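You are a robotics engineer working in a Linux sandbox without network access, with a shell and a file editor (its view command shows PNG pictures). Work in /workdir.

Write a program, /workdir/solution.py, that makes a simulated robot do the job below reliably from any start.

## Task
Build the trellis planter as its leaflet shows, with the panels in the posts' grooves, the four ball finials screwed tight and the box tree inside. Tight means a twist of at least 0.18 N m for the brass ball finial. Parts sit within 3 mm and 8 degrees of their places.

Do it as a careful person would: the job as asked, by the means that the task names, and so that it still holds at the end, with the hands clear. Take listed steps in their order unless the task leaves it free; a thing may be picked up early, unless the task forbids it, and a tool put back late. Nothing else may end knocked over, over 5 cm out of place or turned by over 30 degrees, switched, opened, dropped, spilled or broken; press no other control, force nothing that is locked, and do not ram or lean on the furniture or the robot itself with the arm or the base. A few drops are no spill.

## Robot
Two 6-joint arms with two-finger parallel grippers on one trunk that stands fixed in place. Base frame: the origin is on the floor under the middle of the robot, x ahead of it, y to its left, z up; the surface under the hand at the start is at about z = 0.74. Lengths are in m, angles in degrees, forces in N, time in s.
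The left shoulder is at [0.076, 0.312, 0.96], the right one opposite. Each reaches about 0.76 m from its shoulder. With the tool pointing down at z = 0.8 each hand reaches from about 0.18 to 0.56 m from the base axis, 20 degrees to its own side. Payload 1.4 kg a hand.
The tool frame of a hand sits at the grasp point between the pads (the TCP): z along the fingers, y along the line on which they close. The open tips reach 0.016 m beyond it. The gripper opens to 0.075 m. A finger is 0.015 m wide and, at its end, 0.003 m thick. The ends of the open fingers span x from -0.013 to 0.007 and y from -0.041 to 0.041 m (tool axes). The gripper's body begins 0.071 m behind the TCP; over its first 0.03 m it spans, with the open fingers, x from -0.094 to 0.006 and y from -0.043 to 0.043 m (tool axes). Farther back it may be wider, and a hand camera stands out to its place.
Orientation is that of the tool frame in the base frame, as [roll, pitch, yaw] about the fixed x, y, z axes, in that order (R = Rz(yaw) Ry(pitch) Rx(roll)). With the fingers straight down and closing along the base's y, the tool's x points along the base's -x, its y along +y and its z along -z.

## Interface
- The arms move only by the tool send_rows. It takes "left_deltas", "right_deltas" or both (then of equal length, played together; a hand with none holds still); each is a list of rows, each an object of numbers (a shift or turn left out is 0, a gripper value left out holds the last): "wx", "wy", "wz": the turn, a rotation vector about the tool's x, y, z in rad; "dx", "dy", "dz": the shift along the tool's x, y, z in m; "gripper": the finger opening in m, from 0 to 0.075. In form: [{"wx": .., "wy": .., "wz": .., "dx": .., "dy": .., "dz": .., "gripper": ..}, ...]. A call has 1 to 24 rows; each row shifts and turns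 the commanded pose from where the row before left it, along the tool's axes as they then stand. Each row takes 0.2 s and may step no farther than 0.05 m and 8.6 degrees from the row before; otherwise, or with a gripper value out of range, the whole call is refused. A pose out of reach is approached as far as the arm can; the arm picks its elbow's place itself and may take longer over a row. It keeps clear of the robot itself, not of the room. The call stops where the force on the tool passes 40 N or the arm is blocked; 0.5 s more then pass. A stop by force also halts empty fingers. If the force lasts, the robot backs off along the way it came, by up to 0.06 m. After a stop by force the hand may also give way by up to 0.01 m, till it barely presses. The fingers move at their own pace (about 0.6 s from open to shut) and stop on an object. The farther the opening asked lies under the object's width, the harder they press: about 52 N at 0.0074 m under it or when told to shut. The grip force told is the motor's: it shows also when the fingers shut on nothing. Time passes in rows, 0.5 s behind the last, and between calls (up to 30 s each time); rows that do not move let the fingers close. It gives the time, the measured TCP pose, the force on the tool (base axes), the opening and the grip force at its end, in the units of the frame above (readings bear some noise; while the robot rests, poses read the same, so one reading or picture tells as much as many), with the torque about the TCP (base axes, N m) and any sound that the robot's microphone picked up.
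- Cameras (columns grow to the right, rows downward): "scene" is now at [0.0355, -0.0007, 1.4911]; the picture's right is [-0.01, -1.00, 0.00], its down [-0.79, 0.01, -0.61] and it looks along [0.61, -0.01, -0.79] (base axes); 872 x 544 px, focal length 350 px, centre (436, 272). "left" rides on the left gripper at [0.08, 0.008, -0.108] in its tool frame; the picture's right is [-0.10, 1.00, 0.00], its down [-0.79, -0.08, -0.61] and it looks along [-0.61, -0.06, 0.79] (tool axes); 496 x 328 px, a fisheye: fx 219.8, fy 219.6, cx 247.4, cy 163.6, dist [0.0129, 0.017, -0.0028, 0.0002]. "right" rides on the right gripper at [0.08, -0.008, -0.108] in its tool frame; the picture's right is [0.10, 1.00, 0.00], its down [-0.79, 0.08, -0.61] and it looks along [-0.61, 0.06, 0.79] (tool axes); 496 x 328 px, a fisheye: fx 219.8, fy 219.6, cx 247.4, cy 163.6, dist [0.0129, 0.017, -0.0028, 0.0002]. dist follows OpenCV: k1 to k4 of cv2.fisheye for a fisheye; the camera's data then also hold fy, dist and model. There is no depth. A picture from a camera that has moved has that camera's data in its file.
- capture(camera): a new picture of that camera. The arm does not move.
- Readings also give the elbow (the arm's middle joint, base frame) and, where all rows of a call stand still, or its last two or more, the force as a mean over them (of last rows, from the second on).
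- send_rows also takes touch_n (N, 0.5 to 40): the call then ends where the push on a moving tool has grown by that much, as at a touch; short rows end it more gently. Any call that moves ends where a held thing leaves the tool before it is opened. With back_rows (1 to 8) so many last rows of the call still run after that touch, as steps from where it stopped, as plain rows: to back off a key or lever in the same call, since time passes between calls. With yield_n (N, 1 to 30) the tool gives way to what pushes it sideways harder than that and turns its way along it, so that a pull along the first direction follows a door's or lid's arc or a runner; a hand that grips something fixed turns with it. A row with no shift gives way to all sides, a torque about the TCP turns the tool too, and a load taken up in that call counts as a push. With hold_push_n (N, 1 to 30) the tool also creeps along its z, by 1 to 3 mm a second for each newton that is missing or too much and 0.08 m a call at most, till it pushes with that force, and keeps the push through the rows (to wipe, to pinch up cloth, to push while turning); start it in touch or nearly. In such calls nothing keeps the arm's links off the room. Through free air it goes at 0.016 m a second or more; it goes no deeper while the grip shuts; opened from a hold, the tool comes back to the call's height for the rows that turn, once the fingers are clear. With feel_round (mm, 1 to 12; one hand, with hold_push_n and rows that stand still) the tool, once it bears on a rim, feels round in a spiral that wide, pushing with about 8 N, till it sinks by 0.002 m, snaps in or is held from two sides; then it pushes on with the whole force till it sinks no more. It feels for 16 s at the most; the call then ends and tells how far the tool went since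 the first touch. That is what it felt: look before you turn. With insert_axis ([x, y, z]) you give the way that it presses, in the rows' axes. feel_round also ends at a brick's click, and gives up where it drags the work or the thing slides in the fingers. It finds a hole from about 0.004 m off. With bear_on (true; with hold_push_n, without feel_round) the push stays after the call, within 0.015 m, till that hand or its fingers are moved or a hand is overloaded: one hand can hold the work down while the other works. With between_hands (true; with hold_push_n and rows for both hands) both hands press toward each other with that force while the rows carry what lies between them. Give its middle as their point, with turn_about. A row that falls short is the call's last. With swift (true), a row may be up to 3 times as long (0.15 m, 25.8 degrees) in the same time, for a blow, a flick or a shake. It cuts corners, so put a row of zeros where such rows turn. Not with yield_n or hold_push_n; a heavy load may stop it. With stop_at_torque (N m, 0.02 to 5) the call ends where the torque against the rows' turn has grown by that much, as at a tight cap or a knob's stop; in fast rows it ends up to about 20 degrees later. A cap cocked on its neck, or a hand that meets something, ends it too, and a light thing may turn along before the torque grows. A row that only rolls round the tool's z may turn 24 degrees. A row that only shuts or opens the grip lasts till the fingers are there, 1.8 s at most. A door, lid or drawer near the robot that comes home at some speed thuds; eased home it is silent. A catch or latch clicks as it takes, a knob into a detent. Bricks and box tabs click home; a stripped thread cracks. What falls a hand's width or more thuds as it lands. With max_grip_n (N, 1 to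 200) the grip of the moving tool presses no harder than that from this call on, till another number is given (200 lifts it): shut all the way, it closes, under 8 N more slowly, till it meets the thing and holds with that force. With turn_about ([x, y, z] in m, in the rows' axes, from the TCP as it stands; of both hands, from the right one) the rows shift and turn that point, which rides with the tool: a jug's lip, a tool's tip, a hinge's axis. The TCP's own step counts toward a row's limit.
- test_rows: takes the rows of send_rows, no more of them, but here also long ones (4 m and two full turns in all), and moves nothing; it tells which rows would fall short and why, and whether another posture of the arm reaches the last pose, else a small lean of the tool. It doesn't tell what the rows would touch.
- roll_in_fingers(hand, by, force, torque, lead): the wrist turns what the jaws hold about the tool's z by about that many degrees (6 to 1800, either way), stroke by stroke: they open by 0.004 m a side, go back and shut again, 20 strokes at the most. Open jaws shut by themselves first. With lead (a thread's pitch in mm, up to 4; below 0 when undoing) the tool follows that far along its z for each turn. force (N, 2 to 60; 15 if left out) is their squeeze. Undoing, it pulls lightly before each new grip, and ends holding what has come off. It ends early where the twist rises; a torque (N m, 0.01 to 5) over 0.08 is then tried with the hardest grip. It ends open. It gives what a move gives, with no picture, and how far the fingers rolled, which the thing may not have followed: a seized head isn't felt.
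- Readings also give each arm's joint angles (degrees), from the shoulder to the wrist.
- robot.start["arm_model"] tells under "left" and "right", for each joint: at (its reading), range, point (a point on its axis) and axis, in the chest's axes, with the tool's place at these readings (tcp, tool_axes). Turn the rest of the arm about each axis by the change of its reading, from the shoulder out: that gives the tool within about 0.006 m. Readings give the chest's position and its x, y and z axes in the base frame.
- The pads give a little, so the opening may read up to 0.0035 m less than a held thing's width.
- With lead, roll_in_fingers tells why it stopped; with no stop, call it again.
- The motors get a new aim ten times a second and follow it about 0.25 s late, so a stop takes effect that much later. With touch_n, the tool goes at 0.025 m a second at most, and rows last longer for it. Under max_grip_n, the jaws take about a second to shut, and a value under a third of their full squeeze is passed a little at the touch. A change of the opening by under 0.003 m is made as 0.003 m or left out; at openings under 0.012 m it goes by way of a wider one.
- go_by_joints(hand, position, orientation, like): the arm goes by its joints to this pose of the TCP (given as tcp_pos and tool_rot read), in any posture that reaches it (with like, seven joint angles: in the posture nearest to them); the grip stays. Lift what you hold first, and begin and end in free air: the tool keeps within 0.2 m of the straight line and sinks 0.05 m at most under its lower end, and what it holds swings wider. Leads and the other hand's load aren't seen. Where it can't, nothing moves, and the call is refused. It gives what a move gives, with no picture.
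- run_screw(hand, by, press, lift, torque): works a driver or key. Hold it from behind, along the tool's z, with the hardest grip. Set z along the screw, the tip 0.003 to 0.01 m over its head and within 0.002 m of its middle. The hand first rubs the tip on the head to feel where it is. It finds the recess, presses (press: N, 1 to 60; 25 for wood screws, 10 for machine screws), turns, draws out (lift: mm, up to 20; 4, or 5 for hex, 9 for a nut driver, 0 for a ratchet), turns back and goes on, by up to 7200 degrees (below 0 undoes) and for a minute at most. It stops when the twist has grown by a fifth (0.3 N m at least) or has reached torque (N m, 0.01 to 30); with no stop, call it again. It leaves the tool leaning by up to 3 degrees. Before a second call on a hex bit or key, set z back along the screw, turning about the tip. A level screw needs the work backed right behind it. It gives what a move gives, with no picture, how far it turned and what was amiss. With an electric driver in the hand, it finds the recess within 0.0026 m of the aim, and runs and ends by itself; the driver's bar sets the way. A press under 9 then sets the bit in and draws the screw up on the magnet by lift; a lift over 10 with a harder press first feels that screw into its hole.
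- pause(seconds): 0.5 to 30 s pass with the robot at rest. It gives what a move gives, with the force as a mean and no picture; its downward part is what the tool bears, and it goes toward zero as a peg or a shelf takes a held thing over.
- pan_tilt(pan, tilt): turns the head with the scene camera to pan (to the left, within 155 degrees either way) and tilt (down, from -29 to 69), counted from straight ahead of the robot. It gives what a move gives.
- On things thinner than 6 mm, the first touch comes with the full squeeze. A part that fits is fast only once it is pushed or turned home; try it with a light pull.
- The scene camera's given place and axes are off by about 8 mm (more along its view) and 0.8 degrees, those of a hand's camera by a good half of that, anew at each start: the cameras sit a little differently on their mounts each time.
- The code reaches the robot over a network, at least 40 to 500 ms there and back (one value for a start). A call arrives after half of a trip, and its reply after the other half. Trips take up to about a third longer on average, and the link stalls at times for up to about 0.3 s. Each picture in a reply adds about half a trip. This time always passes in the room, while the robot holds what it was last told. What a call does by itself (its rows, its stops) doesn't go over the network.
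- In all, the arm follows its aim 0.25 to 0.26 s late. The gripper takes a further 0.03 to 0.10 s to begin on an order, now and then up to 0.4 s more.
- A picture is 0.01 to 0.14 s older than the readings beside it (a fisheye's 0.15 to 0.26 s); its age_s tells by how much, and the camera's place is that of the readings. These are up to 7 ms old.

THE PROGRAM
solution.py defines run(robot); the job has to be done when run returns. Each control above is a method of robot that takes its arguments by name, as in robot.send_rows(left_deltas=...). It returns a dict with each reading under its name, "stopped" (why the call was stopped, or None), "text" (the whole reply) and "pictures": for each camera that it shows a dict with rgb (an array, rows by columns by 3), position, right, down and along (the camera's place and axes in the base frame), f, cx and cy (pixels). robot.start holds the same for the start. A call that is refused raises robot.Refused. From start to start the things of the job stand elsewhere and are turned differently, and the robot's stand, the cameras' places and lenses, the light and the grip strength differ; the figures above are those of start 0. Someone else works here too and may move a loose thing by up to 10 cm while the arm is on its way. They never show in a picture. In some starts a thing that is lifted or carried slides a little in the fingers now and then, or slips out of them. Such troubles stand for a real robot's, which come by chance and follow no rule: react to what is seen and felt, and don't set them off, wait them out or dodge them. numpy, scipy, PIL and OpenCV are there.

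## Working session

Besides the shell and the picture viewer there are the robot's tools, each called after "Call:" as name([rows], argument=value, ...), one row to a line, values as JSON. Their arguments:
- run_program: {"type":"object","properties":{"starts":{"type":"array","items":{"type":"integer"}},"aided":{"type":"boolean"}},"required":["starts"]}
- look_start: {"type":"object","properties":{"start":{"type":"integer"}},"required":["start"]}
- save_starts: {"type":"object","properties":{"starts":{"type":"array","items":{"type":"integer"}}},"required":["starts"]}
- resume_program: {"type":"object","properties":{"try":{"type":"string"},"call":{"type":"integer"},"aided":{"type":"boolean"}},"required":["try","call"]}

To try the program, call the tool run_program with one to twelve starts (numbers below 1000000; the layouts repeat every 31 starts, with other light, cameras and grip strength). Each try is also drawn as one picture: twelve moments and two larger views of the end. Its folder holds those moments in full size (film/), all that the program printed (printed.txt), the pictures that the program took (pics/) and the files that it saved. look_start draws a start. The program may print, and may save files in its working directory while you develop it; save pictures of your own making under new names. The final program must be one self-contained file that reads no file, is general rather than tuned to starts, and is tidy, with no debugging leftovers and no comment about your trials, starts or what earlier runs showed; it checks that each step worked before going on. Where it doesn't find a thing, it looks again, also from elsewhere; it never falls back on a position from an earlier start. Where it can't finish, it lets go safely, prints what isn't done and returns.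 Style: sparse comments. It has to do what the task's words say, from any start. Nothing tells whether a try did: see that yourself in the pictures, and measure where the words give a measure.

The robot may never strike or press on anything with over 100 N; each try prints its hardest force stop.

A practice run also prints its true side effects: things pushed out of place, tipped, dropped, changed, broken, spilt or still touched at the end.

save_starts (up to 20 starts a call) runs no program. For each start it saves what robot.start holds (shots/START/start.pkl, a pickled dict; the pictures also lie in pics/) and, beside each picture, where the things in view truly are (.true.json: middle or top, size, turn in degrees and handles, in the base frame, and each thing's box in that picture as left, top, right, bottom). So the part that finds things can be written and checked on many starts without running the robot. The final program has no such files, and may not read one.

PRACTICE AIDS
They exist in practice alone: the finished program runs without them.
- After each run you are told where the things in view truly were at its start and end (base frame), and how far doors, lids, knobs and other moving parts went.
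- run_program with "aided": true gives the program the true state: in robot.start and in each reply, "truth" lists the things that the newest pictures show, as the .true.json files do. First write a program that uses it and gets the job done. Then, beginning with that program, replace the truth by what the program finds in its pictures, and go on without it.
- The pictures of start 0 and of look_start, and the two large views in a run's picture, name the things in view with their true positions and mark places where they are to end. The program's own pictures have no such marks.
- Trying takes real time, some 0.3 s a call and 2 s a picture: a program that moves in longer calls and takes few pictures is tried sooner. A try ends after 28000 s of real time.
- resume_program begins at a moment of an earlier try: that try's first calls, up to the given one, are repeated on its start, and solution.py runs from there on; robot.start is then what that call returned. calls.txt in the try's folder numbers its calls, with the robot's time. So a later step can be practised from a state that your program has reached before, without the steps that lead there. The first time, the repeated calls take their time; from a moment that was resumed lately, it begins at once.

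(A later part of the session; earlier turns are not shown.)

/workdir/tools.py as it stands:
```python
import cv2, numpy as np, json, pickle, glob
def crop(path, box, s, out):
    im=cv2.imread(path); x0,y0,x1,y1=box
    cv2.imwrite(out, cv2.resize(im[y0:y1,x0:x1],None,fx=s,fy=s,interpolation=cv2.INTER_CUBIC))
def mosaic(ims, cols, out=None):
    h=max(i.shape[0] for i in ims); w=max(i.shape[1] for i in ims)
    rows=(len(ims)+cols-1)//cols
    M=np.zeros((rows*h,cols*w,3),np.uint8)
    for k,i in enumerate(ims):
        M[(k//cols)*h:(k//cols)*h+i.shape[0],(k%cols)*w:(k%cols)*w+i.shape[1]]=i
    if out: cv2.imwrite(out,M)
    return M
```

View /workdir/runs/003_start29/pics/000_scene.png

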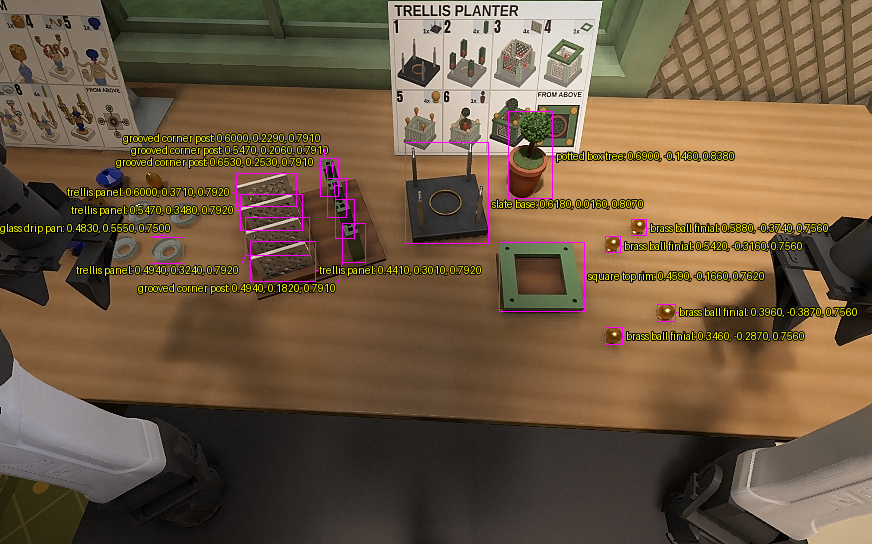

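```bash
cd /workdir; cat > kin0.py <<'E'
import pickle, numpy as np
from scipy.spatial.transform import Rotation as Ro
for s in (0,5,29):
  d=pickle.load(open(f'shots/{s}/start.pkl','rb'))
  for h in ('left','right'):
    m=d['arm_model'][h]
    P=np.array(m['point']);A=np.array(m['axis']);q=np.radians(m['at'])
    tcp=np.array(m['tcp']);T=np.array(m['tool_axes']).T
    # bring to reference readings
    ref=np.radians([0,0,0,90,90,90,0])
    R=np.eye(3);t=np.zeros(3);Ps=[];As=[]
    for i in range(7):
        Ps.append(R@P[i]+t);As.append(R@A[i])
        if i==2: continue
        r=Ro.from_rotvec(A[i]/np.linalg.norm(A[i])*(ref[i]-q[i])).as_matrix()
        t=t+R@(P[i]-r@P[i]);R=R@r
    print(s,h);print(np.round(np.c_[Ps,As],4));print(np.round(R@tcp+t,4),np.round(R@T,3).tolist())
E
python3 kin0.py | head -40
```

```text
0 left
[[ 6.000e-02  3.000e-01 -4.090e-02  0.000e+00  0.000e+00 -1.000e+00]
 [ 8.000e-02  3.000e-01  0.000e+00  1.000e-04  9.999e-01  0.000e+00]
 [ 8.000e-02  3.000e-01  0.000e+00  0.000e+00  0.000e+00  0.000e+00]
 [ 8.000e-02  3.000e-01  2.641e-01  1.000e-04  9.999e-01  0.000e+00]
 [ 3.251e-01  3.000e-01  3.240e-01  1.000e-04  9.999e-01 -0.000e+00]
 [ 3.645e-01  3.000e-01  2.500e-01  9.999e-01 -1.000e-04 -1.000e-04]
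 [ 3.251e-01  3.000e-01  2.147e-01  0.000e+00  0.000e+00  1.000e+00]]
[0.281  0.2999 0.0838] [[-1.0, 0.0, -0.0], [-0.0, 1.0, -0.0], [0.0, -0.0, -1.0]]
0 right
[[ 6.000e-02 -3.000e-01 -4.090e-02  0.000e+00  0.000e+00  1.000e+00]
 [ 8.000e-02 -2.999e-01  0.000e+00 -0.000e+00  1.000e+00  0.000e+00]
 [ 8.000e-02 -2.999e-01  0.000e+00  0.000e+00  0.000e+00  0.000e+00]
 [ 8.000e-02 -3.000e-01  2.639e-01 -0.000e+00  1.000e+00 -0.000e+00]
 [ 3.250e-01 -3.000e-01  3.239e-01 -0.000e+00  1.000e+00  0.000e+00]
 [ 3.645e-01 -3.000e-01  2.499e-01 -1.000e+00 -0.000e+00  1.000e-04]
 [ 3.250e-01 -3.000e-01  2.146e-01 -2.000e-04  0.000e+00 -1.000e+00]]
[ 0.281  -0.2999  0.0837] [[-1.0, 0.0, -0.0], [0.0, 1.0, 0.0], [0.0, -0.0, -1.0]]
5 left
[[ 6.000e-02  3.000e-01 -4.090e-02  0.000e+00  0.000e+00 -1.000e+00]
 [ 8.010e-02  3.000e-01  0.000e+00 -1.000e-04  1.000e+00  0.000e+00]
 [ 8.010e-02  3.000e-01  0.000e+00  0.000e+00  0.000e+00  0.000e+00]
 [ 8.000e-02  3.000e-01  2.640e-01 -1.000e-04  1.000e+00 -0.000e+00]
 [ 3.250e-01  3.000e-01  3.240e-01 -1.000e-04  1.000e+00 -0.000e+00]
 [ 3.645e-01  3.000e-01  2.500e-01  1.000e+00 -0.000e+00 -0.000e+00]
 [ 3.250e-01  3.000e-01  2.147e-01 -0.000e+00  0.000e+00  1.000e+00]]
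[0.281  0.3    0.0837] [[-1.0, -0.0, 0.0], [-0.0, 1.0, -0.0], [-0.0, -0.0, -1.0]]
5 right
[[ 6.000e-02 -3.000e-01 -4.090e-02  0.000e+00  0.000e+00  1.000e+00]
 [ 7.990e-02 -3.000e-01  0.000e+00  0.000e+00  9.999e-01  0.000e+00]
 [ 7.990e-02 -3.000e-01  0.000e+00  0.000e+00  0.000e+00  0.000e+00]
 [ 8.000e-02 -3.000e-01  2.640e-01  0.000e+00  9.999e-01  0.000e+00]
 [ 3.249e-01 -3.000e-01  3.240e-01  0.000e+00  9.999e-01  0.000e+00]
 [ 3.645e-01 -3.000e-01  2.501e-01 -1.000e+00  0.000e+00 -2.000e-04]
 [ 3.250e-01 -3.000e-01  2.147e-01  1.000e-04 -0.000e+00 -1.000e+00]]
[ 0.281  -0.3001  0.0837] [[-1.0, 0.0, 0.0], [0.0, 1.0, -0.0], [-0.0, -0.0, -1.0]]
29 left
[[ 6.000e-02  3.000e-01 -4.090e-02  0.000e+00  0.000e+00 -1.000e+00]
 [ 8.010e-02  3.000e-01 -0.000e+00 -1.000e-04  1.000e+00  0.000e+00]
 [ 8.010e-02  3.000e-01 -0.000e+00  0.000e+00  0.000e+00  0.000e+00]
```

```bash
cd /workdir; cat > kin.py <<'E'
import numpy as np
from scipy.spatial.transform import Rotation as Ro
def Rx(a): c,s=np.cos(a),np.sin(a); return np.array([[1,0,0],[0,c,-s],[0,s,c]])
def Ry(a): c,s=np.cos(a),np.sin(a); return np.array([[c,0,s],[0,1,0],[-s,0,c]])
def Rz(a): c,s=np.cos(a),np.sin(a); return np.array([[c,-s,0],[s,c,0],[0,0,1]])
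DOWN=np.diag([-1.,1,-1])
D=np.radians
LO=np.array([-148,-88,2,-88,2,-118.]);HI=np.array([173,118,175,88,178,118.])
L1=0.264;L2=np.hypot(.245,.06);A2=np.arctan2(.06,.245)
def ik(h,p,R):
    sg=1 if h=='left' else -1
    W=p-R@np.array([.044,0,.1663])-np.array([.06,.3*sg,.96])
    a=np.arctan2(W[1],W[0])
    M=Rz(-a)@R@DOWN.T
    b=np.arcsin(np.clip(-M[1,2],-1,1));phi=np.arctan2(M[0,2],M[2,2]);c=np.arctan2(M[1,0],M[1,1])
    r=np.hypot(W[0],W[1])-.02+.074*np.sin(phi);z=W[2]+.074*np.cos(phi)
    d=np.hypot(r,z)
    k=(d*d-L1*L1-L2*L2)/(2*L1*L2)
    if k>1: return None,-(d-L1-L2)*1000
    e=np.arccos(max(k,-1))
    q2=np.arctan2(r,z)-np.arctan2(L2*np.sin(e),L1+L2*np.cos(e))
    q3=e+A2
    q4=phi-q2-q3+np.pi
    q=np.degrees([-sg*a,q2,q3,q4,np.pi/2+sg*b,sg*c])
    return q,min((q-LO).min(),(HI-q).min(),np.degrees(e))
def fk(h,q):
    sg=1 if h=='left' else -1
    q=D(q);a=-sg*q[0];phi=q[1]+q[2]+q[3]-np.pi
    E=Ry(q[1])@[0,0,L1];F=E+Ry(q[1]+q[2]-np.pi/2)@[.245,0,.06];W=F+Ry(phi)@[0,0,-.074]+[.02,0,0]
    R=Rz(a)@Ry(phi)@Rx(sg*(q[4]-np.pi/2))@Rz(sg*q[5])@DOWN
    return Rz(a)@W+[.06,.3*sg,.96]+R@[.044,0,.1663],R
def tool(yaw,lean=0,side=0):
    return Rz(D(yaw))@Ry(-D(lean))@Rx(D(side))@DOWN
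if __name__=='__main__':
    import pickle
    for s in (0,5):
        d=pickle.load(open(f'shots/{s}/start.pkl','rb'))
        for h in ('left','right'):
            R=Ro.from_euler('xyz',d[h+'_tool_rot'],degrees=True).as_matrix()
            print(np.round(ik(h,np.array(d[h+'_tcp_pos']),R)[0],1),d[h+'_joint angles'], fk(h,np.delete(d[h+'_joint angles'],2))[0],d[h+'_tcp_pos'])
    for lean in (0,10,20,30,45,60):
        out=[]
        for z in (.76,.82,.86,.9,.95,1.0):
            rs=[r for r in np.arange(.1,.8,.005) if ik('left',np.array([.06+r,.3,z]),tool(0,lean))[1]>3]
            out.append((z,round(rs[0],3),round(rs[-1],3)) if rs else None)
        print(lean,[tuple(map(float,o)) if o else None for o in out])
    for yaw in (0,45,90):
        out=[]
        for z in (.76,.82,.86,.9,.95,1.0):
            rs=[r for r in np.arange(.1,.8,.005) if ik('left',np.array([.06+r,.3,z]),tool(yaw,0))[1]>3]
            out.append((z,round(rs[0],3),round(rs[-1],3)) if rs else None)
        print('yaw',yaw,[tuple(map(float,o)) if o else None for o in out])
E
python3 kin.py
```

```text
[-37.4   5.1 103.   72.   90.6 -36.8] [-37.4, 5.1, 0.0, 103.0, 71.9, 90.6, -36.8] [0.249286   0.48008832 0.96385518] [0.249, 0.4799, 0.9638]
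[-29.2   6.4 101.2  72.8  90.5 -28.7] [-29.2, 6.4, 0.0, 101.2, 72.8, 90.4, -28.7] [ 0.27681119 -0.44670695  0.9655924 ] [0.2768, -0.4467, 0.9656]
[-33.6   5.3  97.1  78.   90.5 -33.2] [-33.6, 5.3, 0.0, 97.1, 78.0, 90.5, -33.2] [0.26080986 0.46408462 0.98904096] [0.261, 0.4642, 0.9889]
[30.3 14.1 91.4 74.2 89.3 29.8] [30.3, 14.1, 0.0, 91.4, 74.2, 89.4, 29.8] [ 0.30668855 -0.12850467  0.96813211] [0.3065, -0.1284, 0.968]
0 [(0.76, 0.1, 0.49), (0.82, 0.1, 0.48), (0.86, 0.1, 0.465), (0.9, 0.1, 0.445), (0.95, 0.1, 0.405), (1.0, 0.12, 0.33)]
10 [(0.76, 0.11, 0.53), (0.82, 0.1, 0.52), (0.86, 0.1, 0.51), (0.9, 0.1, 0.5), (0.95, 0.1, 0.47), (1.0, 0.1, 0.425)]
20 [(0.76, 0.155, 0.575), (0.82, 0.1, 0.565), (0.86, 0.1, 0.555), (0.9, 0.1, 0.54), (0.95, 0.1, 0.52), (1.0, 0.1, 0.49)]
30 [(0.76, 0.2, 0.615), (0.82, 0.145, 0.61), (0.86, 0.1, 0.6), (0.9, 0.1, 0.585), (0.95, 0.1, 0.565), (1.0, 0.1, 0.54)]
45 [(0.76, 0.26, 0.67), (0.82, 0.24, 0.67), (0.86, 0.14, 0.66), (0.9, 0.12, 0.655), (0.95, 0.1, 0.635), (1.0, 0.1, 0.615)]
60 [(0.76, 0.325, 0.72), (0.82, 0.305, 0.72), (0.86, 0.29, 0.715), (0.9, 0.185, 0.71), (0.95, 0.165, 0.7), (1.0, 0.125, 0.68)]
yaw 0 [(0.76, 0.1, 0.49), (0.82, 0.1, 0.48), (0.86, 0.1, 0.465), (0.9, 0.1, 0.445), (0.95, 0.1, 0.405), (1.0, 0.12, 0.33)]
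yaw 45 [(0.76, 0.1, 0.5), (0.82, 0.1, 0.49), (0.86, 0.1, 0.48), (0.9, 0.1, 0.455), (0.95, 0.1, 0.415), (1.0, 0.13, 0.34)]
yaw 90 [(0.76, 0.105, 0.53), (0.82, 0.1, 0.52), (0.86, 0.1, 0.51), (0.9, 0.1, 0.485), (0.95, 0.1, 0.445), (1.0, 0.16, 0.37)]
```

```bash
cd /workdir; cat > x1.py <<'E'
import time,os,pickle
def pose(r,h):
    return np.array(r[h+'_tcp_pos']),Ro.from_euler('xyz',r[h+'_tool_rot'],degrees=True).as_matrix()
def rows_between(p0,R0,p1,R1,step=.03,ang=7,grip=None):
    w=Ro.from_matrix(R0.T@R1).as_rotvec()
    n=max(1,int(np.ceil(max(np.linalg.norm(p1-p0)/step,np.degrees(np.linalg.norm(w))/ang))))
    rows=[];R=R0
    for i in range(n):
        d=R.T@(p1-p0)/n
        rows.append(dict(dx=d[0],dy=d[1],dz=d[2],wx=w[0]/n,wy=w[1]/n,wz=w[2]/n))
        if grip is not None: rows[-1]['gripper']=grip
        R=R@Ro.from_rotvec(w/n).as_matrix()
    return [{k:float(v) for k,v in r.items()} for r in rows]
def run(robot):
    r=robot.start
    print(os.cpu_count())
    cmd={h:pose(r,h) for h in ('left','right')}
    def go(h,p,R,**kw):
        p=np.array(p,float)
        rows=rows_between(*cmd[h],p,R,grip=kw.pop('grip',None))
        t=time.time()
        for i in range(0,len(rows),24):
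            r=robot.send_rows(**{h+'_deltas':rows[i:i+24]},**kw)
        cmd[h]=(p,R)
        q,Q=pose(r,h)
        print(h,'t',r['time'],'real %.1f'%(time.time()-t),'err',np.round((q-p)*1000,1),np.round(Ro.from_matrix(Q@R.T).as_rotvec(degrees=True),1),'F',r[h+'_force'],r['stopped'],list(r.get('pictures',{})),'ik',ik(h,p,R)[1])
        return r
    def cap(c):
        t=time.time();r=robot.capture(camera=c);print('cap',c,r['time'],'real %.1f'%(time.time()-t));return r
    r=go('left',[.40,.30,.92],tool(-10,20));print(r['text']);print(r.keys())
    r=cap('left');print(r['text']);print(r.get('truth'))
    r=go('left',[.44,.305,.86],tool(-10,20));cap('left')
    for i in range(4): go('left',cmd['left'][0]+[0,.001,0],cmd['left'][1])
    for i in range(4): go('left',cmd['left'][0]+[0,-.001,0],cmd['left'][1])
    for i in range(4): go('left',cmd['left'][0]+[.001,0,0],cmd['left'][1])
    for i in range(4): go('left',cmd['left'][0]+[-.001,0,0],cmd['left'][1])
    r=go('left',[.50,.30,.89],tool(-10,0));cap('left')
    r=go('left',[.47,.43,.89],tool(-10,10));cap('left')
    r=go('left',[.50,.42,.88],tool(-100,0));cap('left')
    r=go('left',[.40,.25,.98],tool(-30,30))
    r=go('left',[.48,.07,.92],tool(-30,30));cap('left')
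    r=go('left',[.47,.085,.89],tool(-30,40));cap('left')
    r=go('left',[.40,.25,.98],tool(-30,30))
    r=go('right',[.43,-.28,.9],tool(0,10));cap('right')
    r=go('right',[.42,-.28,.80],tool(0,30));cap('right')
    r=go('right',[.45,-.17,.86],tool(10,0));cap('right')
    r=go('right',[.57,-.25,.90],tool(10,45));cap('right')
    cap('scene')
E
(sed '/^if __name__/,$d' kin.py; cat x1.py) > solution.py
```

```text
(no output)
```

Call:
run_program(starts=[0], aided=true)

```text
start 0: the program crashed; ended at 3 s after 2 calls; force stops 0; side effects: none; picture: runs/004_start0/film.png
truly, at the start (base frame, m): slate base middle [0.524, 0.031, 0.807], turned -89.0 degrees; grooved corner post middle [0.454, 0.304, 0.791], turned -100.0 degrees; trellis panel middle [0.477, 0.432, 0.792], turned -100.0 degrees; grooved corner post middle [0.511, 0.294, 0.791], turned -10.0 degrees; trellis panel middle [0.534, 0.422, 0.792], turned -100.0 degrees; grooved corner post middle [0.568, 0.284, 0.791], turned 80.0 degrees; trellis panel middle [0.591, 0.412, 0.792], turned -100.0 degrees; grooved corner post middle [0.625, 0.273, 0.791], turned 170.0 degrees; trellis panel middle [0.648, 0.401, 0.792], turned -100.0 degrees; square top rim middle [0.46, -0.157, 0.762], turned -99.0 degrees; potted box tree middle [0.645, -0.251, 0.838], turned -94.0 degrees; brass ball finial middle [0.429, -0.28, 0.756], turned -66.0 degrees; brass ball finial middle [0.335, -0.364, 0.756], turned -105.0 degrees; brass ball finial middle [0.52, -0.306, 0.756], turned -75.0 degrees; brass ball finial middle [0.53, -0.382, 0.756], turned -115.0 degrees; glass drip pan middle [0.433, 0.555, 0.75], turned -90.0 degrees
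truly, at the end (base frame, m): slate base middle [0.524, 0.031, 0.807], turned -89.0 degrees; grooved corner post middle [0.454, 0.304, 0.791], turned -100.0 degrees; trellis panel middle [0.477, 0.432, 0.792], turned -100.0 degrees; grooved corner post middle [0.511, 0.294, 0.791], turned -10.0 degrees; trellis panel middle [0.534, 0.422, 0.792], turned -100.0 degrees; grooved corner post middle [0.568, 0.284, 0.791], turned 80.0 degrees; trellis panel middle [0.591, 0.412, 0.792], turned -100.0 degrees; grooved corner post middle [0.625, 0.273, 0.791], turned 170.0 degrees; trellis panel middle [0.648, 0.401, 0.792], turned -100.0 degrees; square top rim middle [0.46, -0.157, 0.762], turned -99.0 degrees; potted box tree middle [0.645, -0.251, 0.838], turned -94.0 degrees; brass ball finial middle [0.429, -0.28, 0.756], turned -66.0 degrees; brass ball finial middle [0.335, -0.364, 0.756], turned -105.0 degrees; brass ball finial middle [0.52, -0.306, 0.756], turned -75.0 degrees; brass ball finial middle [0.53, -0.382, 0.756], turned -115.0 degrees; panel rack middle [0.553, 0.363, 0.753], turned -100.0 degrees
2
left t 2.2 real 1.1 err [-6.4  2.   4.9] [ 0.3  0.9 -1.1] F [-0.7, 0.8, 0.0] None [] ik 45.37419953936517
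time: 2.2
left_tcp_pos: [0.3936, 0.302, 0.9249]
left_tool_rot: [179.9, 19.1, 168.9]
left_force: [-0.7, 0.8, 0.0]
left_moment: [0.0, 0.1, -0.01]
left_finger_gap: 0.075
left_finger_force: 0.1
left_joint angles: [-0.7, 6.8, 0.0, 109.7, 44.8, 86.2, -11.2]
left_elbow: [0.111, 0.3008, 1.2221]
right_tcp_pos: [0.2768, -0.4467, 0.9656]
right_tool_rot: [-179.8, -0.6, 179.6]
right_force: [0.2, 0.1, 0.0]
right_moment: [-0.02, 0.04, 0.01]
right_finger_gap: 0.075
right_finger_force: 0.0
right_joint angles: [-29.2, 6.4, 0.0, 101.2, 72.8, 90.4, -28.7]
right_elbow: [0.103, -0.3239, 1.2221]
left joints allow a turn about the tool's z of: [110.0, -130.0]
chest position: [-0.0, -0.0001, 0.9601]
chest axes: [[1.0, 0.0, 0.0], [0.0, 1.0, 0.0], [0.0, 0.0, 1.0]]
head pan, tilt: [-0.5, 52.1]
dict_keys(['stopped', 'text', 'time', 'left_tcp_pos', 'left_tool_rot', 'left_force', 'left_moment', 'left_finger_gap', 'left_finger_force', 'left_joint angles', 'left_elbow', 'right_tcp_pos', 'right_tool_rot', 'right_force', 'right_moment', 'right_finger_gap', 'right_finger_force', 'right_joint angles', 'right_elbow', "left joints allow a turn about the tool's z of", 'chest position', 'chest axes', 'head pan, tilt', 'truth', 'pictures'])
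Traceback (most recent call last):
  File "solution.py", line 64, in run
    r=cap('left');print(r['text']);print(r.get('truth'))
  File "solution.py", line 62, in cap
    t=time.time();r=robot.capture(camera=c);print('cap',c,r['time'],'real %.1f'%(time.time()-t));return r
                                                          ~^^^^^^^^
KeyError: 'time'
```

```bash
cd /workdir; sed -i "s/print('cap',c,r\['time'\],/print('cap',c,/; s/r=go('left',\[.40,.30,.92\],tool(-10,20));print(r\['text'\]);print(r.keys())/r=go('left',[.40,.30,.92],tool(-10,20))/; s/print(r\['text'\]);print(r.get('truth'))/print(r['text'],r.keys());print(str(r.get('truth'))[:400])/" x1.py; (sed '/^if __name__/,$d' kin.py; cat x1.py) > solution.py
```

```text
(no output)
```

Call:
run_program(starts=[0], aided=true)

```text
start 0: the program ran to its end; ended at 46 s after 41 calls; force stops 0; side effects: none; picture: runs/005_start0/film.png
truly, at the start (base frame, m): slate base middle [0.524, 0.031, 0.807], turned -89.0 degrees; grooved corner post middle [0.454, 0.304, 0.791], turned -100.0 degrees; trellis panel middle [0.477, 0.432, 0.792], turned -100.0 degrees; grooved corner post middle [0.511, 0.294, 0.791], turned -10.0 degrees; trellis panel middle [0.534, 0.422, 0.792], turned -100.0 degrees; grooved corner post middle [0.568, 0.284, 0.791], turned 80.0 degrees; trellis panel middle [0.591, 0.412, 0.792], turned -100.0 degrees; grooved corner post middle [0.625, 0.273, 0.791], turned 170.0 degrees; trellis panel middle [0.648, 0.401, 0.792], turned -100.0 degrees; square top rim middle [0.46, -0.157, 0.762], turned -99.0 degrees; potted box tree middle [0.645, -0.251, 0.838], turned -94.0 degrees; brass ball finial middle [0.429, -0.28, 0.756], turned -66.0 degrees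; brass ball finial middle [0.335, -0.364, 0.756], turned -105.0 degrees; brass ball finial middle [0.52, -0.306, 0.756], turned -75.0 degrees; brass ball finial middle [0.53, -0.382, 0.756], turned -115.0 degrees; glass drip pan middle [0.433, 0.555, 0.75], turned -90.0 degrees
truly, at the end (base frame, m): slate base middle [0.524, 0.031, 0.807], turned -89.0 degrees; grooved corner post middle [0.454, 0.304, 0.791], turned -100.0 degrees; trellis panel middle [0.477, 0.432, 0.792], turned -100.0 degrees; grooved corner post middle [0.511, 0.294, 0.791], turned -10.0 degrees; trellis panel middle [0.534, 0.422, 0.792], turned -100.0 degrees; grooved corner post middle [0.568, 0.284, 0.791], turned 80.0 degrees; trellis panel middle [0.591, 0.412, 0.792], turned -100.0 degrees; grooved corner post middle [0.625, 0.273, 0.791], turned 170.0 degrees; trellis panel middle [0.648, 0.401, 0.792], turned -100.0 degrees; square top rim middle [0.46, -0.157, 0.762], turned -99.0 degrees; potted box tree middle [0.645, -0.251, 0.838], turned -94.0 degrees; brass ball finial middle [0.429, -0.28, 0.756], turned -66.0 degrees; brass ball finial middle [0.335, -0.364, 0.756], turned -105.0 degrees; brass ball finial middle [0.52, -0.306, 0.756], turned -75.0 degrees; brass ball finial middle [0.53, -0.382, 0.756], turned -115.0 degrees; rim rest middle [0.46, -0.157, 0.748], turned -99.0 degrees
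0.  0.7 0.3] F [-1.7, -0.4, 0.1] None [] ik 56.402362921752385
left t 10.9 real 0.4 err [-7.1  0.1  1.3] [0.  0.7 0.2] F [-2.2, 0.1, -0.4] None [] ik 56.416309098531315
left t 11.8 real 0.7 err [-6.9  0.9  1.3] [0.  0.7 0.2] F [-1.6, 0.1, -0.3] None [] ik 56.42987692429425
left t 12.7 real 0.5 err [-7.5  0.3  0.9] [0.  0.7 0.1] F [-2.4, 0.8, -1.0] None [] ik 56.35092797834647
left t 13.7 real 0.4 err [-8.2  0.5  0.9] [0.  0.7 0.1] F [-2.3, -1.0, -0.7] None [] ik 56.27127282520558
left t 14.6 real 0.4 err [-7.7  0.5  0.4] [0.  0.7 0.2] F [-2.9, -0.1, -0.3] None [] ik 56.190910948352176
left t 15.5 real 0.4 err [-7.3  0.7  1.2] [-0.   0.5  0.1] F [-3.8, -0.6, -0.3] None [] ik 56.10984175902035
left t 16.5 real 0.6 err [-5.9  0.3  1.4] [-0.   0.4  0.1] F [-2.1, -0.3, -0.1] None [] ik 56.190910948352176
left t 17.4 real 0.7 err [-4.9  0.5  1.4] [-0.   0.4  0.1] F [-1.8, 0.5, -0.1] None [] ik 56.27127282520558
left t 18.3 real 0.4 err [-3.8  0.6  1.5] [-0.   0.4  0.1] F [-2.4, 0.2, 1.3] None [] ik 56.35092797834647
left t 19.3 real 0.5 err [-2.8  0.8  1.5] [-0.   0.4  0.1] F [-0.9, 0.0, 0.6] None [] ik 56.42987692429425
left t 20.6 real 0.6 err [22.9  0.5  2.9] [-0.8 -6.9 -0.4] F [-2.3, -0.1, 0.1] None [] ik 8.981179141691129
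cap left real 0.9
left t 22.7 real 0.8 err [-5.5 -2.  -9.3] [0.3 2.8 1.5] F [3.2, 1.5, 0.0] None [] ik 28.52066617367523
cap left real 1.0
left t 26.4 real 1.6 err [4.7 1.9 7.6] [-0.6 -2.   3.2] F [0.7, 0.3, 1.2] None [] ik 7.944511096595008
cap left real 1.2
left t 29.7 real 1.3 err [-0.9  1.6 -0.9] [ 0.6  0.9 -3.1] F [1.4, 0.6, 1.4] None [] ik 42.24253851886715
left t 31.9 real 1.2 err [-7.8  3.7  2.6] [-0.1  0.7 -1.3] F [-2.2, 0.4, -0.3] None [] ik 51.06844978647004
cap left real 0.8
left t 33.4 real 0.7 err [-16.3   6.3 -18.6] [2.9 5.6 0.2] F [1.8, -0.3, -0.8] None [] ik 67.29191549190061
cap left real 0.9
left t 35.9 real 1.0 err [  5.5  -1.7 -10.1] [0.2 0.  1.7] F [1.0, -0.9, -1.5] None [] ik 42.24253851886715
right t 38.2 real 1.3 err [-9.8 -1.7  0.9] [0.5 1.2 1.4] F [-2.3, -0.3, -1.2] None [] ik 34.87237766458261
cap right real 1.0
right t 40.1 real 0.8 err [-17.2  -1.5  -4.7] [0.2 5.1 0.5] F [0.2, -0.8, -0.7] None [] ik 43.735664063181616
cap right real 1.0
right t 42.2 real 0.9 err [16.7  0.2  4.7] [ 0.9 -5.5  0.3] F [-1.9, 0.2, -0.4] None [] ik 22.345620523966133
cap right real 1.0
right t 44.7 real 1.1 err [ -8.3  -1.9 -14.8] [-0.7  4.  -1.5] F [3.8, 0.9, -0.1] None [] ik 76.39034633767284
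cap right real 1.0
cap scene real 1.0
```

```bash
cd /workdir; ls runs/005_start0 runs/005_start0/pics; head -c 1500 runs/005_start0/printed.txt; head -5 runs/005_start0/calls.txt; python3 -c "
from tools import *
fs=sorted(glob.glob('runs/005_start0/pics/*_left.png'))[1:]
print(fs)
mosaic([cv2.resize(cv2.imread(f),None,fx=1.8,fy=1.8,interpolation=cv2.INTER_CUBIC) for f in fs[1:]],2,'v/a.png')
"
```

```text
runs/005_start0:
calls.txt
film
film.png
pics
printed.txt
solution.py

runs/005_start0/pics:
000_left.json
000_left.png
000_right.json
000_right.png
000_scene.json
000_scene.png
002_left.json
002_left.png
004_left.json
004_left.png
025_left.json
025_left.png
028_left.json
028_left.png
030_left.json
030_left.png
034_left.json
034_left.png
036_left.json
036_left.png
040_right.json
040_right.png
042_right.json
042_right.png
045_right.json
045_right.png
047_right.json
047_right.png
048_scene.json
048_scene.png
2
left t 2.3 real 1.2 err [-5.4  2.2  5.8] [ 0.2  0.7 -1.1] F [-0.8, 0.9, 0.2] None [] ik 45.37419953936517
cap left real 1.1
taken dict_keys(['stopped', 'text', 'taken', 'truth', 'pictures'])
[{'name': 'slate base', 'centre': [0.524, 0.031, 0.807], 'size': [0.152, 0.152, 0.133], 'yaw': -89.0, 'tilt': 0, 'foot_top_z': [0.74, 0.873]}, {'name': 'grooved corner post', 'centre': [0.454, 0.304, 0.791], 'size': [0.024, 0.024, 0.086], 'yaw': -100.0, 'tilt': 0, 'foot_top_z': [0.748, 0.834]}, {'name': 'trellis panel', 'centre': [0.477, 0.432, 0.792], 'size': [0.095, 0.006, 0.085], 'yaw': -100.0,
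left t 4.0 real 0.6 err [-12.4  -2.1   0.8] [-0.1  1.8 -0.1] F [-1.6, -1.5, 0.0] None [] ik 56.42987692429425
cap left real 1.0
left t 5.3 real 0.5 err [-7.6 -2.7  0.9] [-0.   0.8 -0.1] F [-2.2, -0.6, 0.3] None [] ik 56.416309098531315
left t 6.2 real 0.7 err [-7.5 -2.3  0.9] [-0.1  0.7  0. ] F [-3.2, -0.9, -0.6] None [] ik 56.402362921752385
left t 7.1 real 0.4 err [-7.4 -2.9  1. ] [-0.1  0.7  0.1] F [-1.8, 0.0, -0.1] None [] ik 56.388038517056195
left t 8.1 real 0.4 err [-7.3 -2.2  1.2] [0.  0.7 0.3] F [-2.4, -0.2, 0.3] None [] ik 56.373336005205644
left t 9.0 real 0.4 err [-7.2 -1.2  1.2] [0.  0.7 0.3] F [-1.7, -0.7, -0.1] None [] ik 56.388038517056195
left t 9.9 real 0.4 err [-7.1 -0.6  1.2] [0.  0.7 0.3] F [-1.7, -0.4, 0.1] None [] ik 56.402362921752385
left t 10.9 real 0.4 err [-7.1  0.1  1.3] [0.  0.7 0.2] F [-2.2, 0.1, -0.4] None [] ik 56.416309098531315
left t 11.8 real 0.7 err [-6.9 1 2.3 s send_rows
2 2.5 s capture
3 4.0 s send_rows
4 4.2 s capture
5 5.3 s send_rows
['runs/005_start0/pics/002_left.png', 'runs/005_start0/pics/004_left.png', 'runs/005_start0/pics/025_left.png', 'runs/005_start0/pics/028_left.png', 'runs/005_start0/pics/030_left.png', 'runs/005_start0/pics/034_left.png', 'runs/005_start0/pics/036_left.png']
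```

View /workdir/v/a.png

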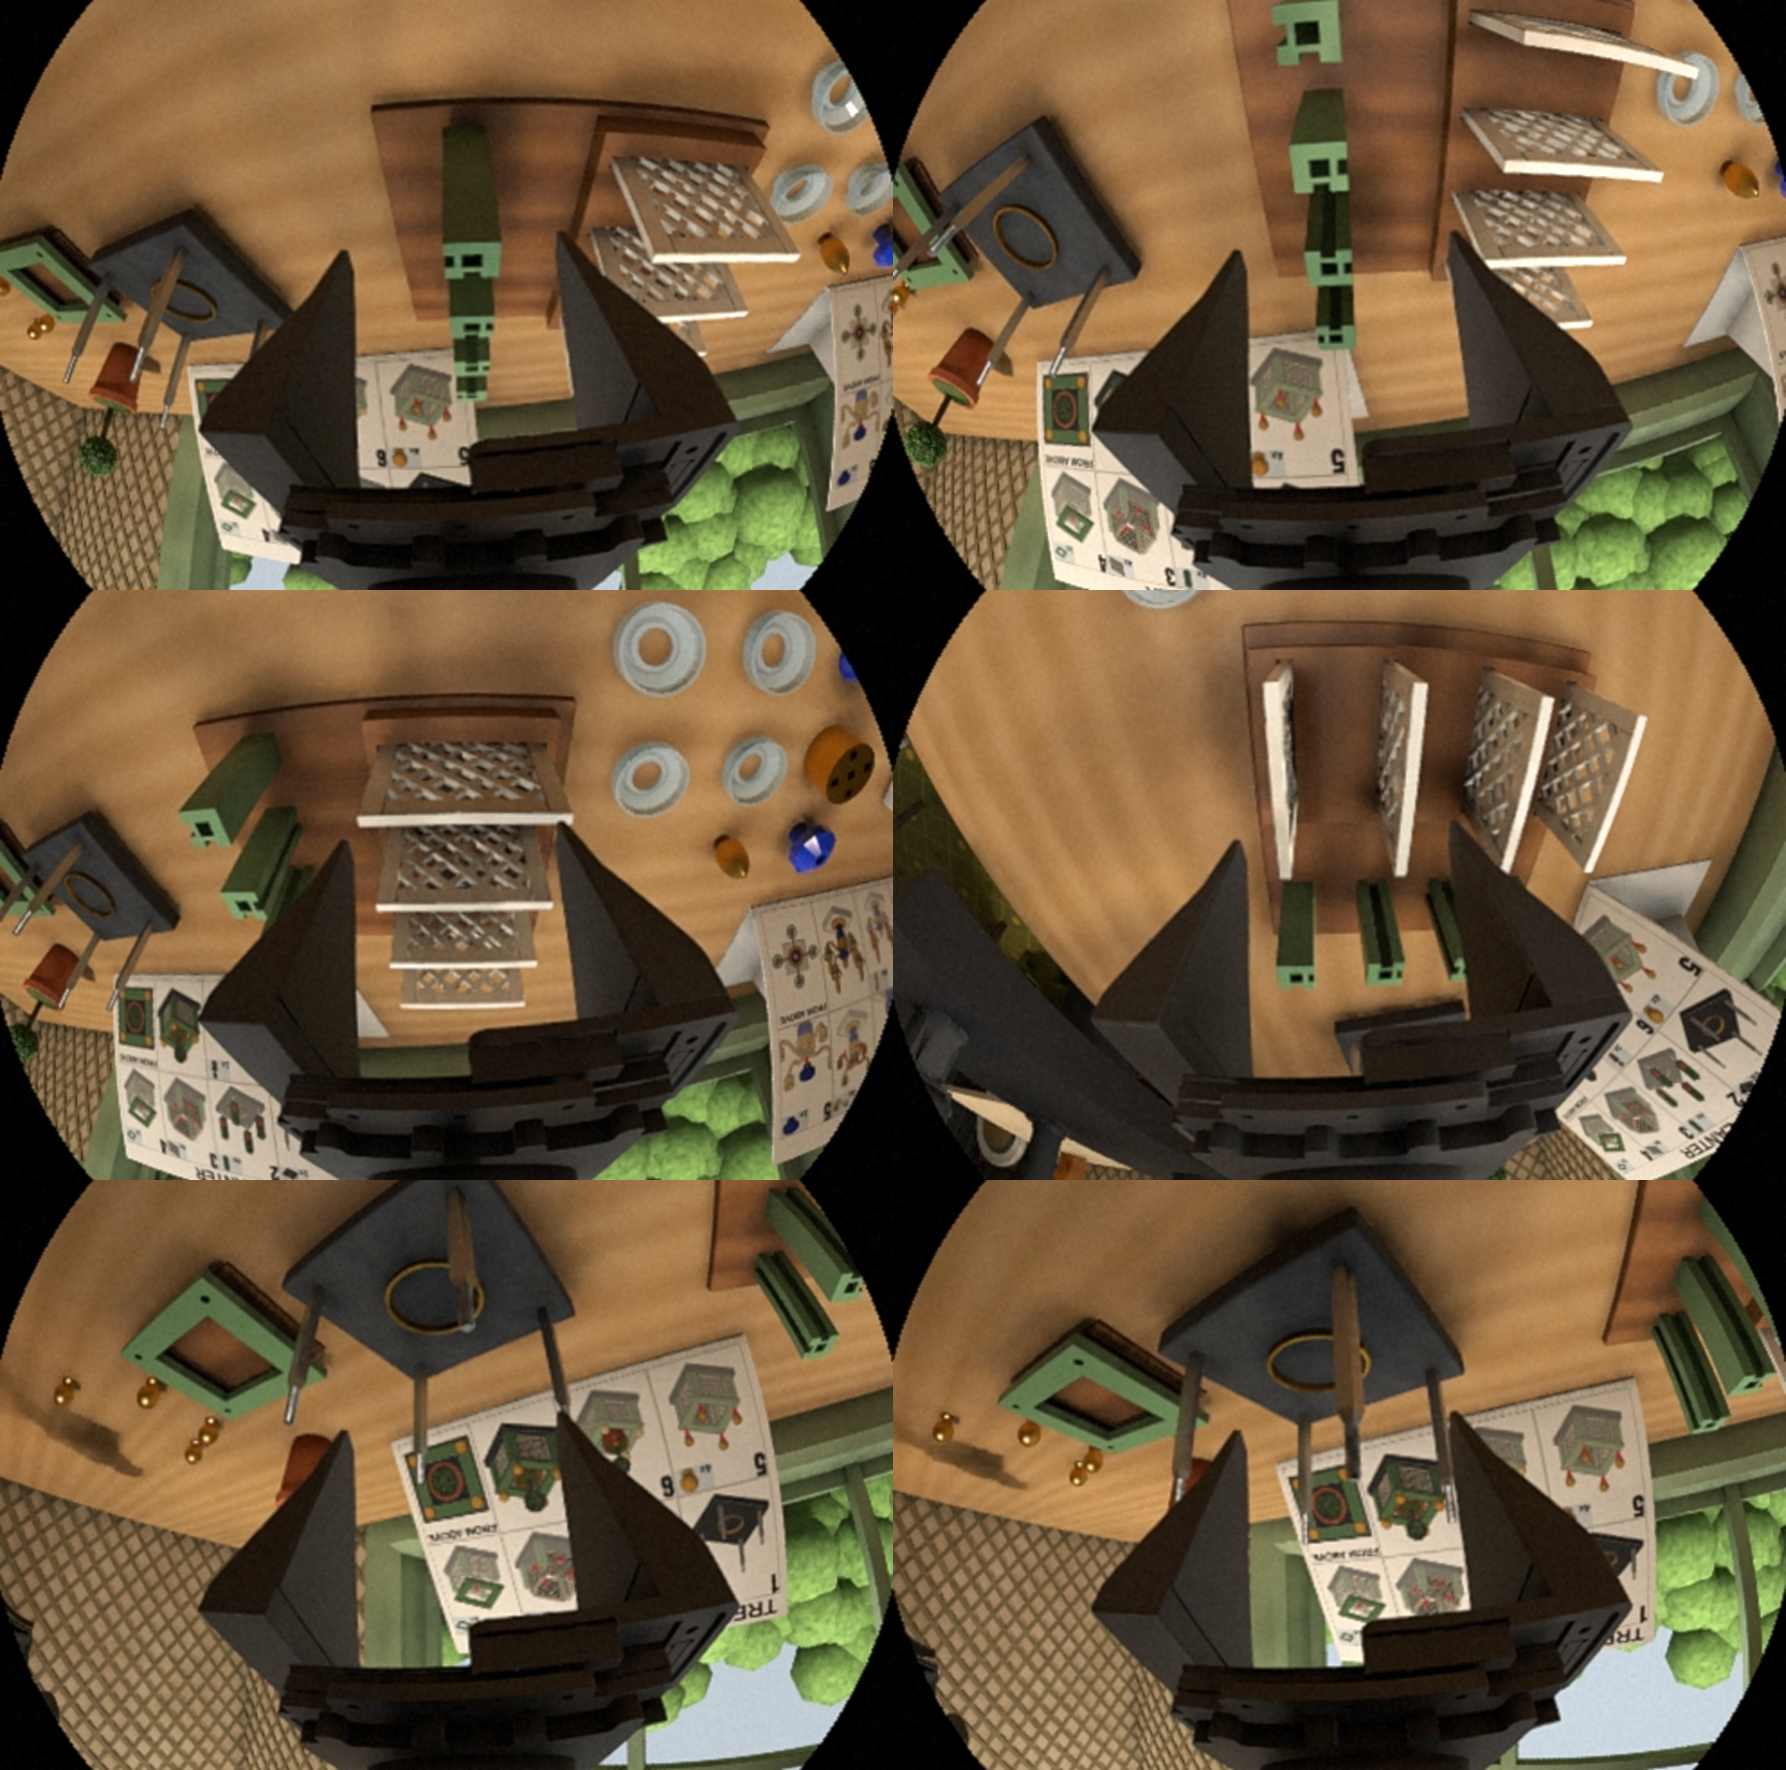

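```bash
cd /workdir; python3 -c "
from tools import *
fs=sorted(glob.glob('runs/005_start0/pics/*_right.png'))[1:]
mosaic([cv2.resize(cv2.imread(f)[:260,60:440],None,fx=2.2,fy=2.2,interpolation=cv2.INTER_CUBIC) for f in fs],2,'v/a.png')
"
```

```text
(no output)
```

View /workdir/v/a.png

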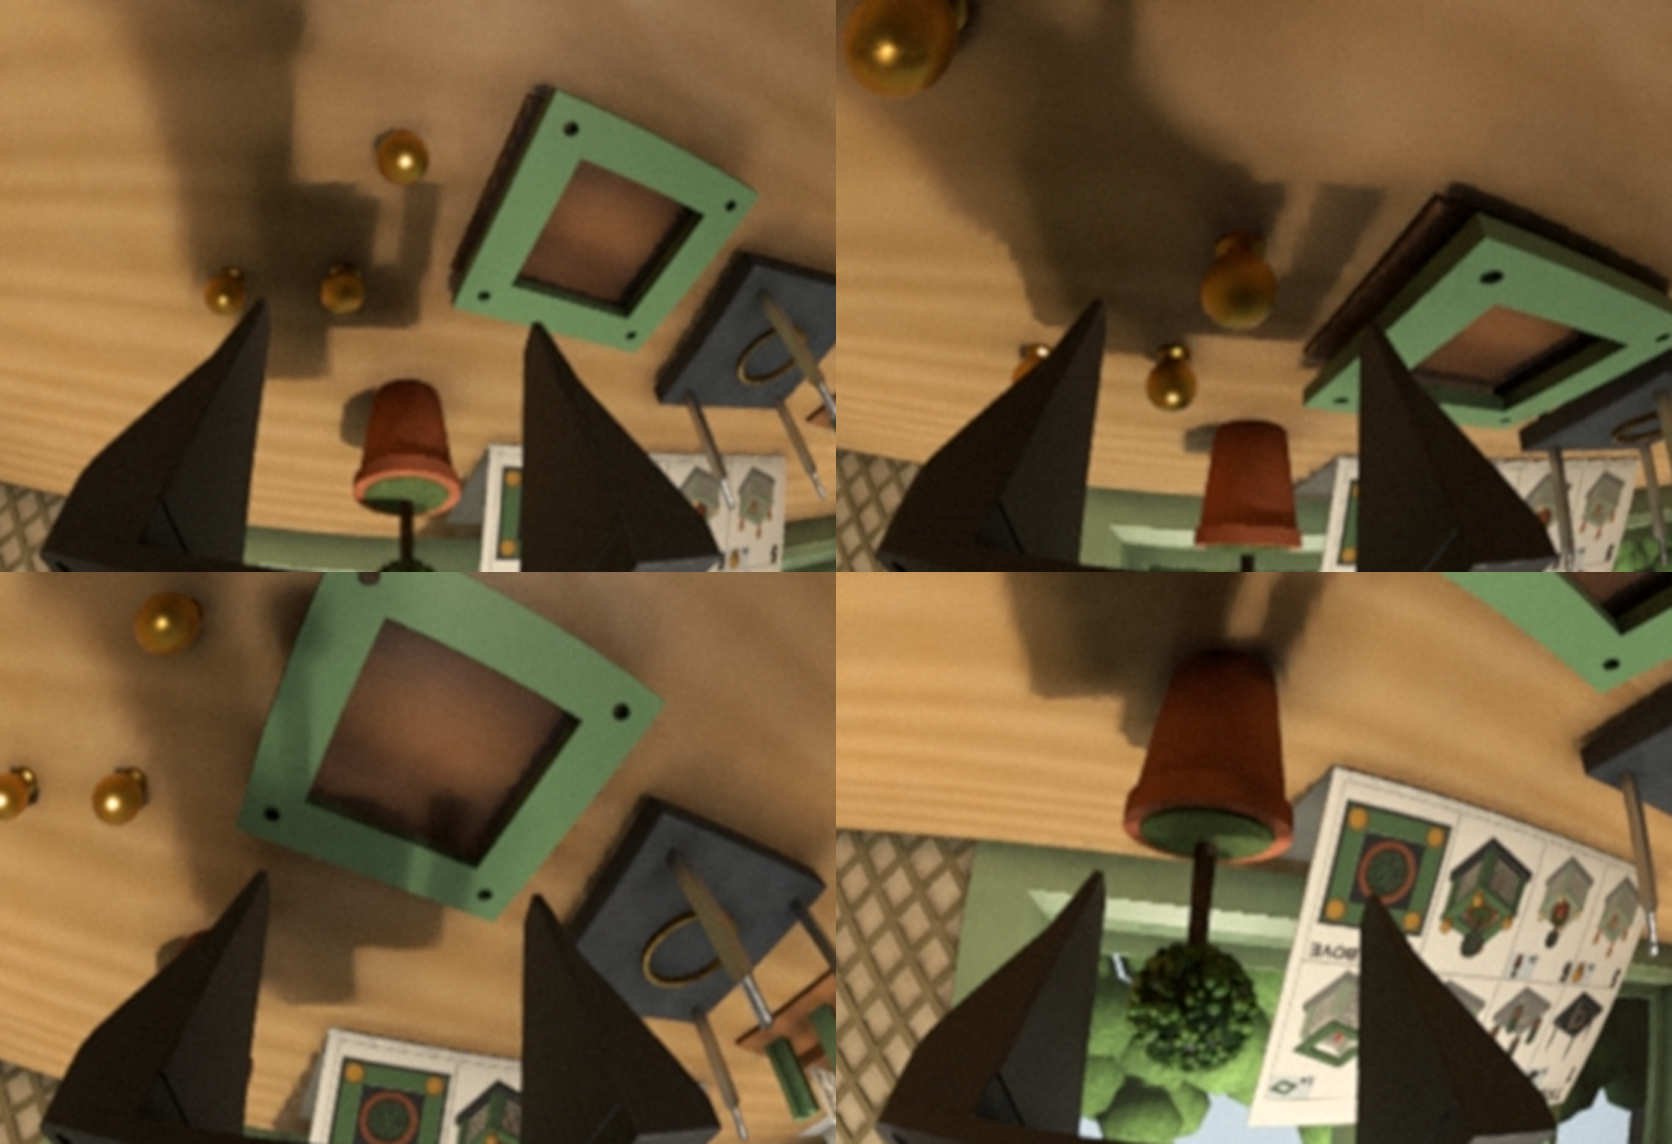

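```bash
cd /workdir; python3 - <<'E'
s=open('x1.py').read()
head=s[:s.index("    r=go('left',[.40,.30,.92]")]
open('xhead.py','w').write(head+'''
    def wait(h,n=3,**kw):
        r=robot.send_rows(**{h+'_deltas':[dict(dx=0.,**kw)]*n})
        q,Q=pose(r,h);p,R=cmd[h]
        print('  wait',h,'t',r['time'],'err',np.round((q-p)*1000,1),np.round(Ro.from_matrix(Q@R.T).as_rotvec(degrees=True),1),'F',r[h+'_force'],r[h+'_finger_gap'],r[h+'_finger_force'],r['stopped'])
        return r
    def tr(r,n):
        print([(t['centre'],t['yaw'],t['tilt']) for t in r['truth'] if n in t['name']])
''')
E
cat > x2.py <<'E'
    go('right',[.40,-.12,.96],tool(1,30));wait('right');wait('right');wait('right')
    go('right',[.42,-.026,.89],tool(1,30));wait('right');wait('right');cap('right')
    go('right',[.42,-.026,.81],tool(1,30));wait('right');wait('right');cap('right')
    go('right',[.474,-.026,.79],tool(1,30));wait('right');wait('right');cap('right')
    wait('right',1,gripper=0.);cap('right')
    for x in (.45,.42,.39,.36,.33,.30):
        go('right',[x,-.026,.79],tool(1,30));wait('right');tr(cap('right'),'slate')
    wait('right',1,gripper=.075)
    go('right',[.28,-.03,.92],tool(1,20));wait('right');cap('right')
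    go('right',[.28,-.3,.95],tool(1,0))
    cap('scene')
E
(sed '/^if __name__/,$d' kin.py; cat xhead.py x2.py) > solution.py
```

```text
(no output)
```

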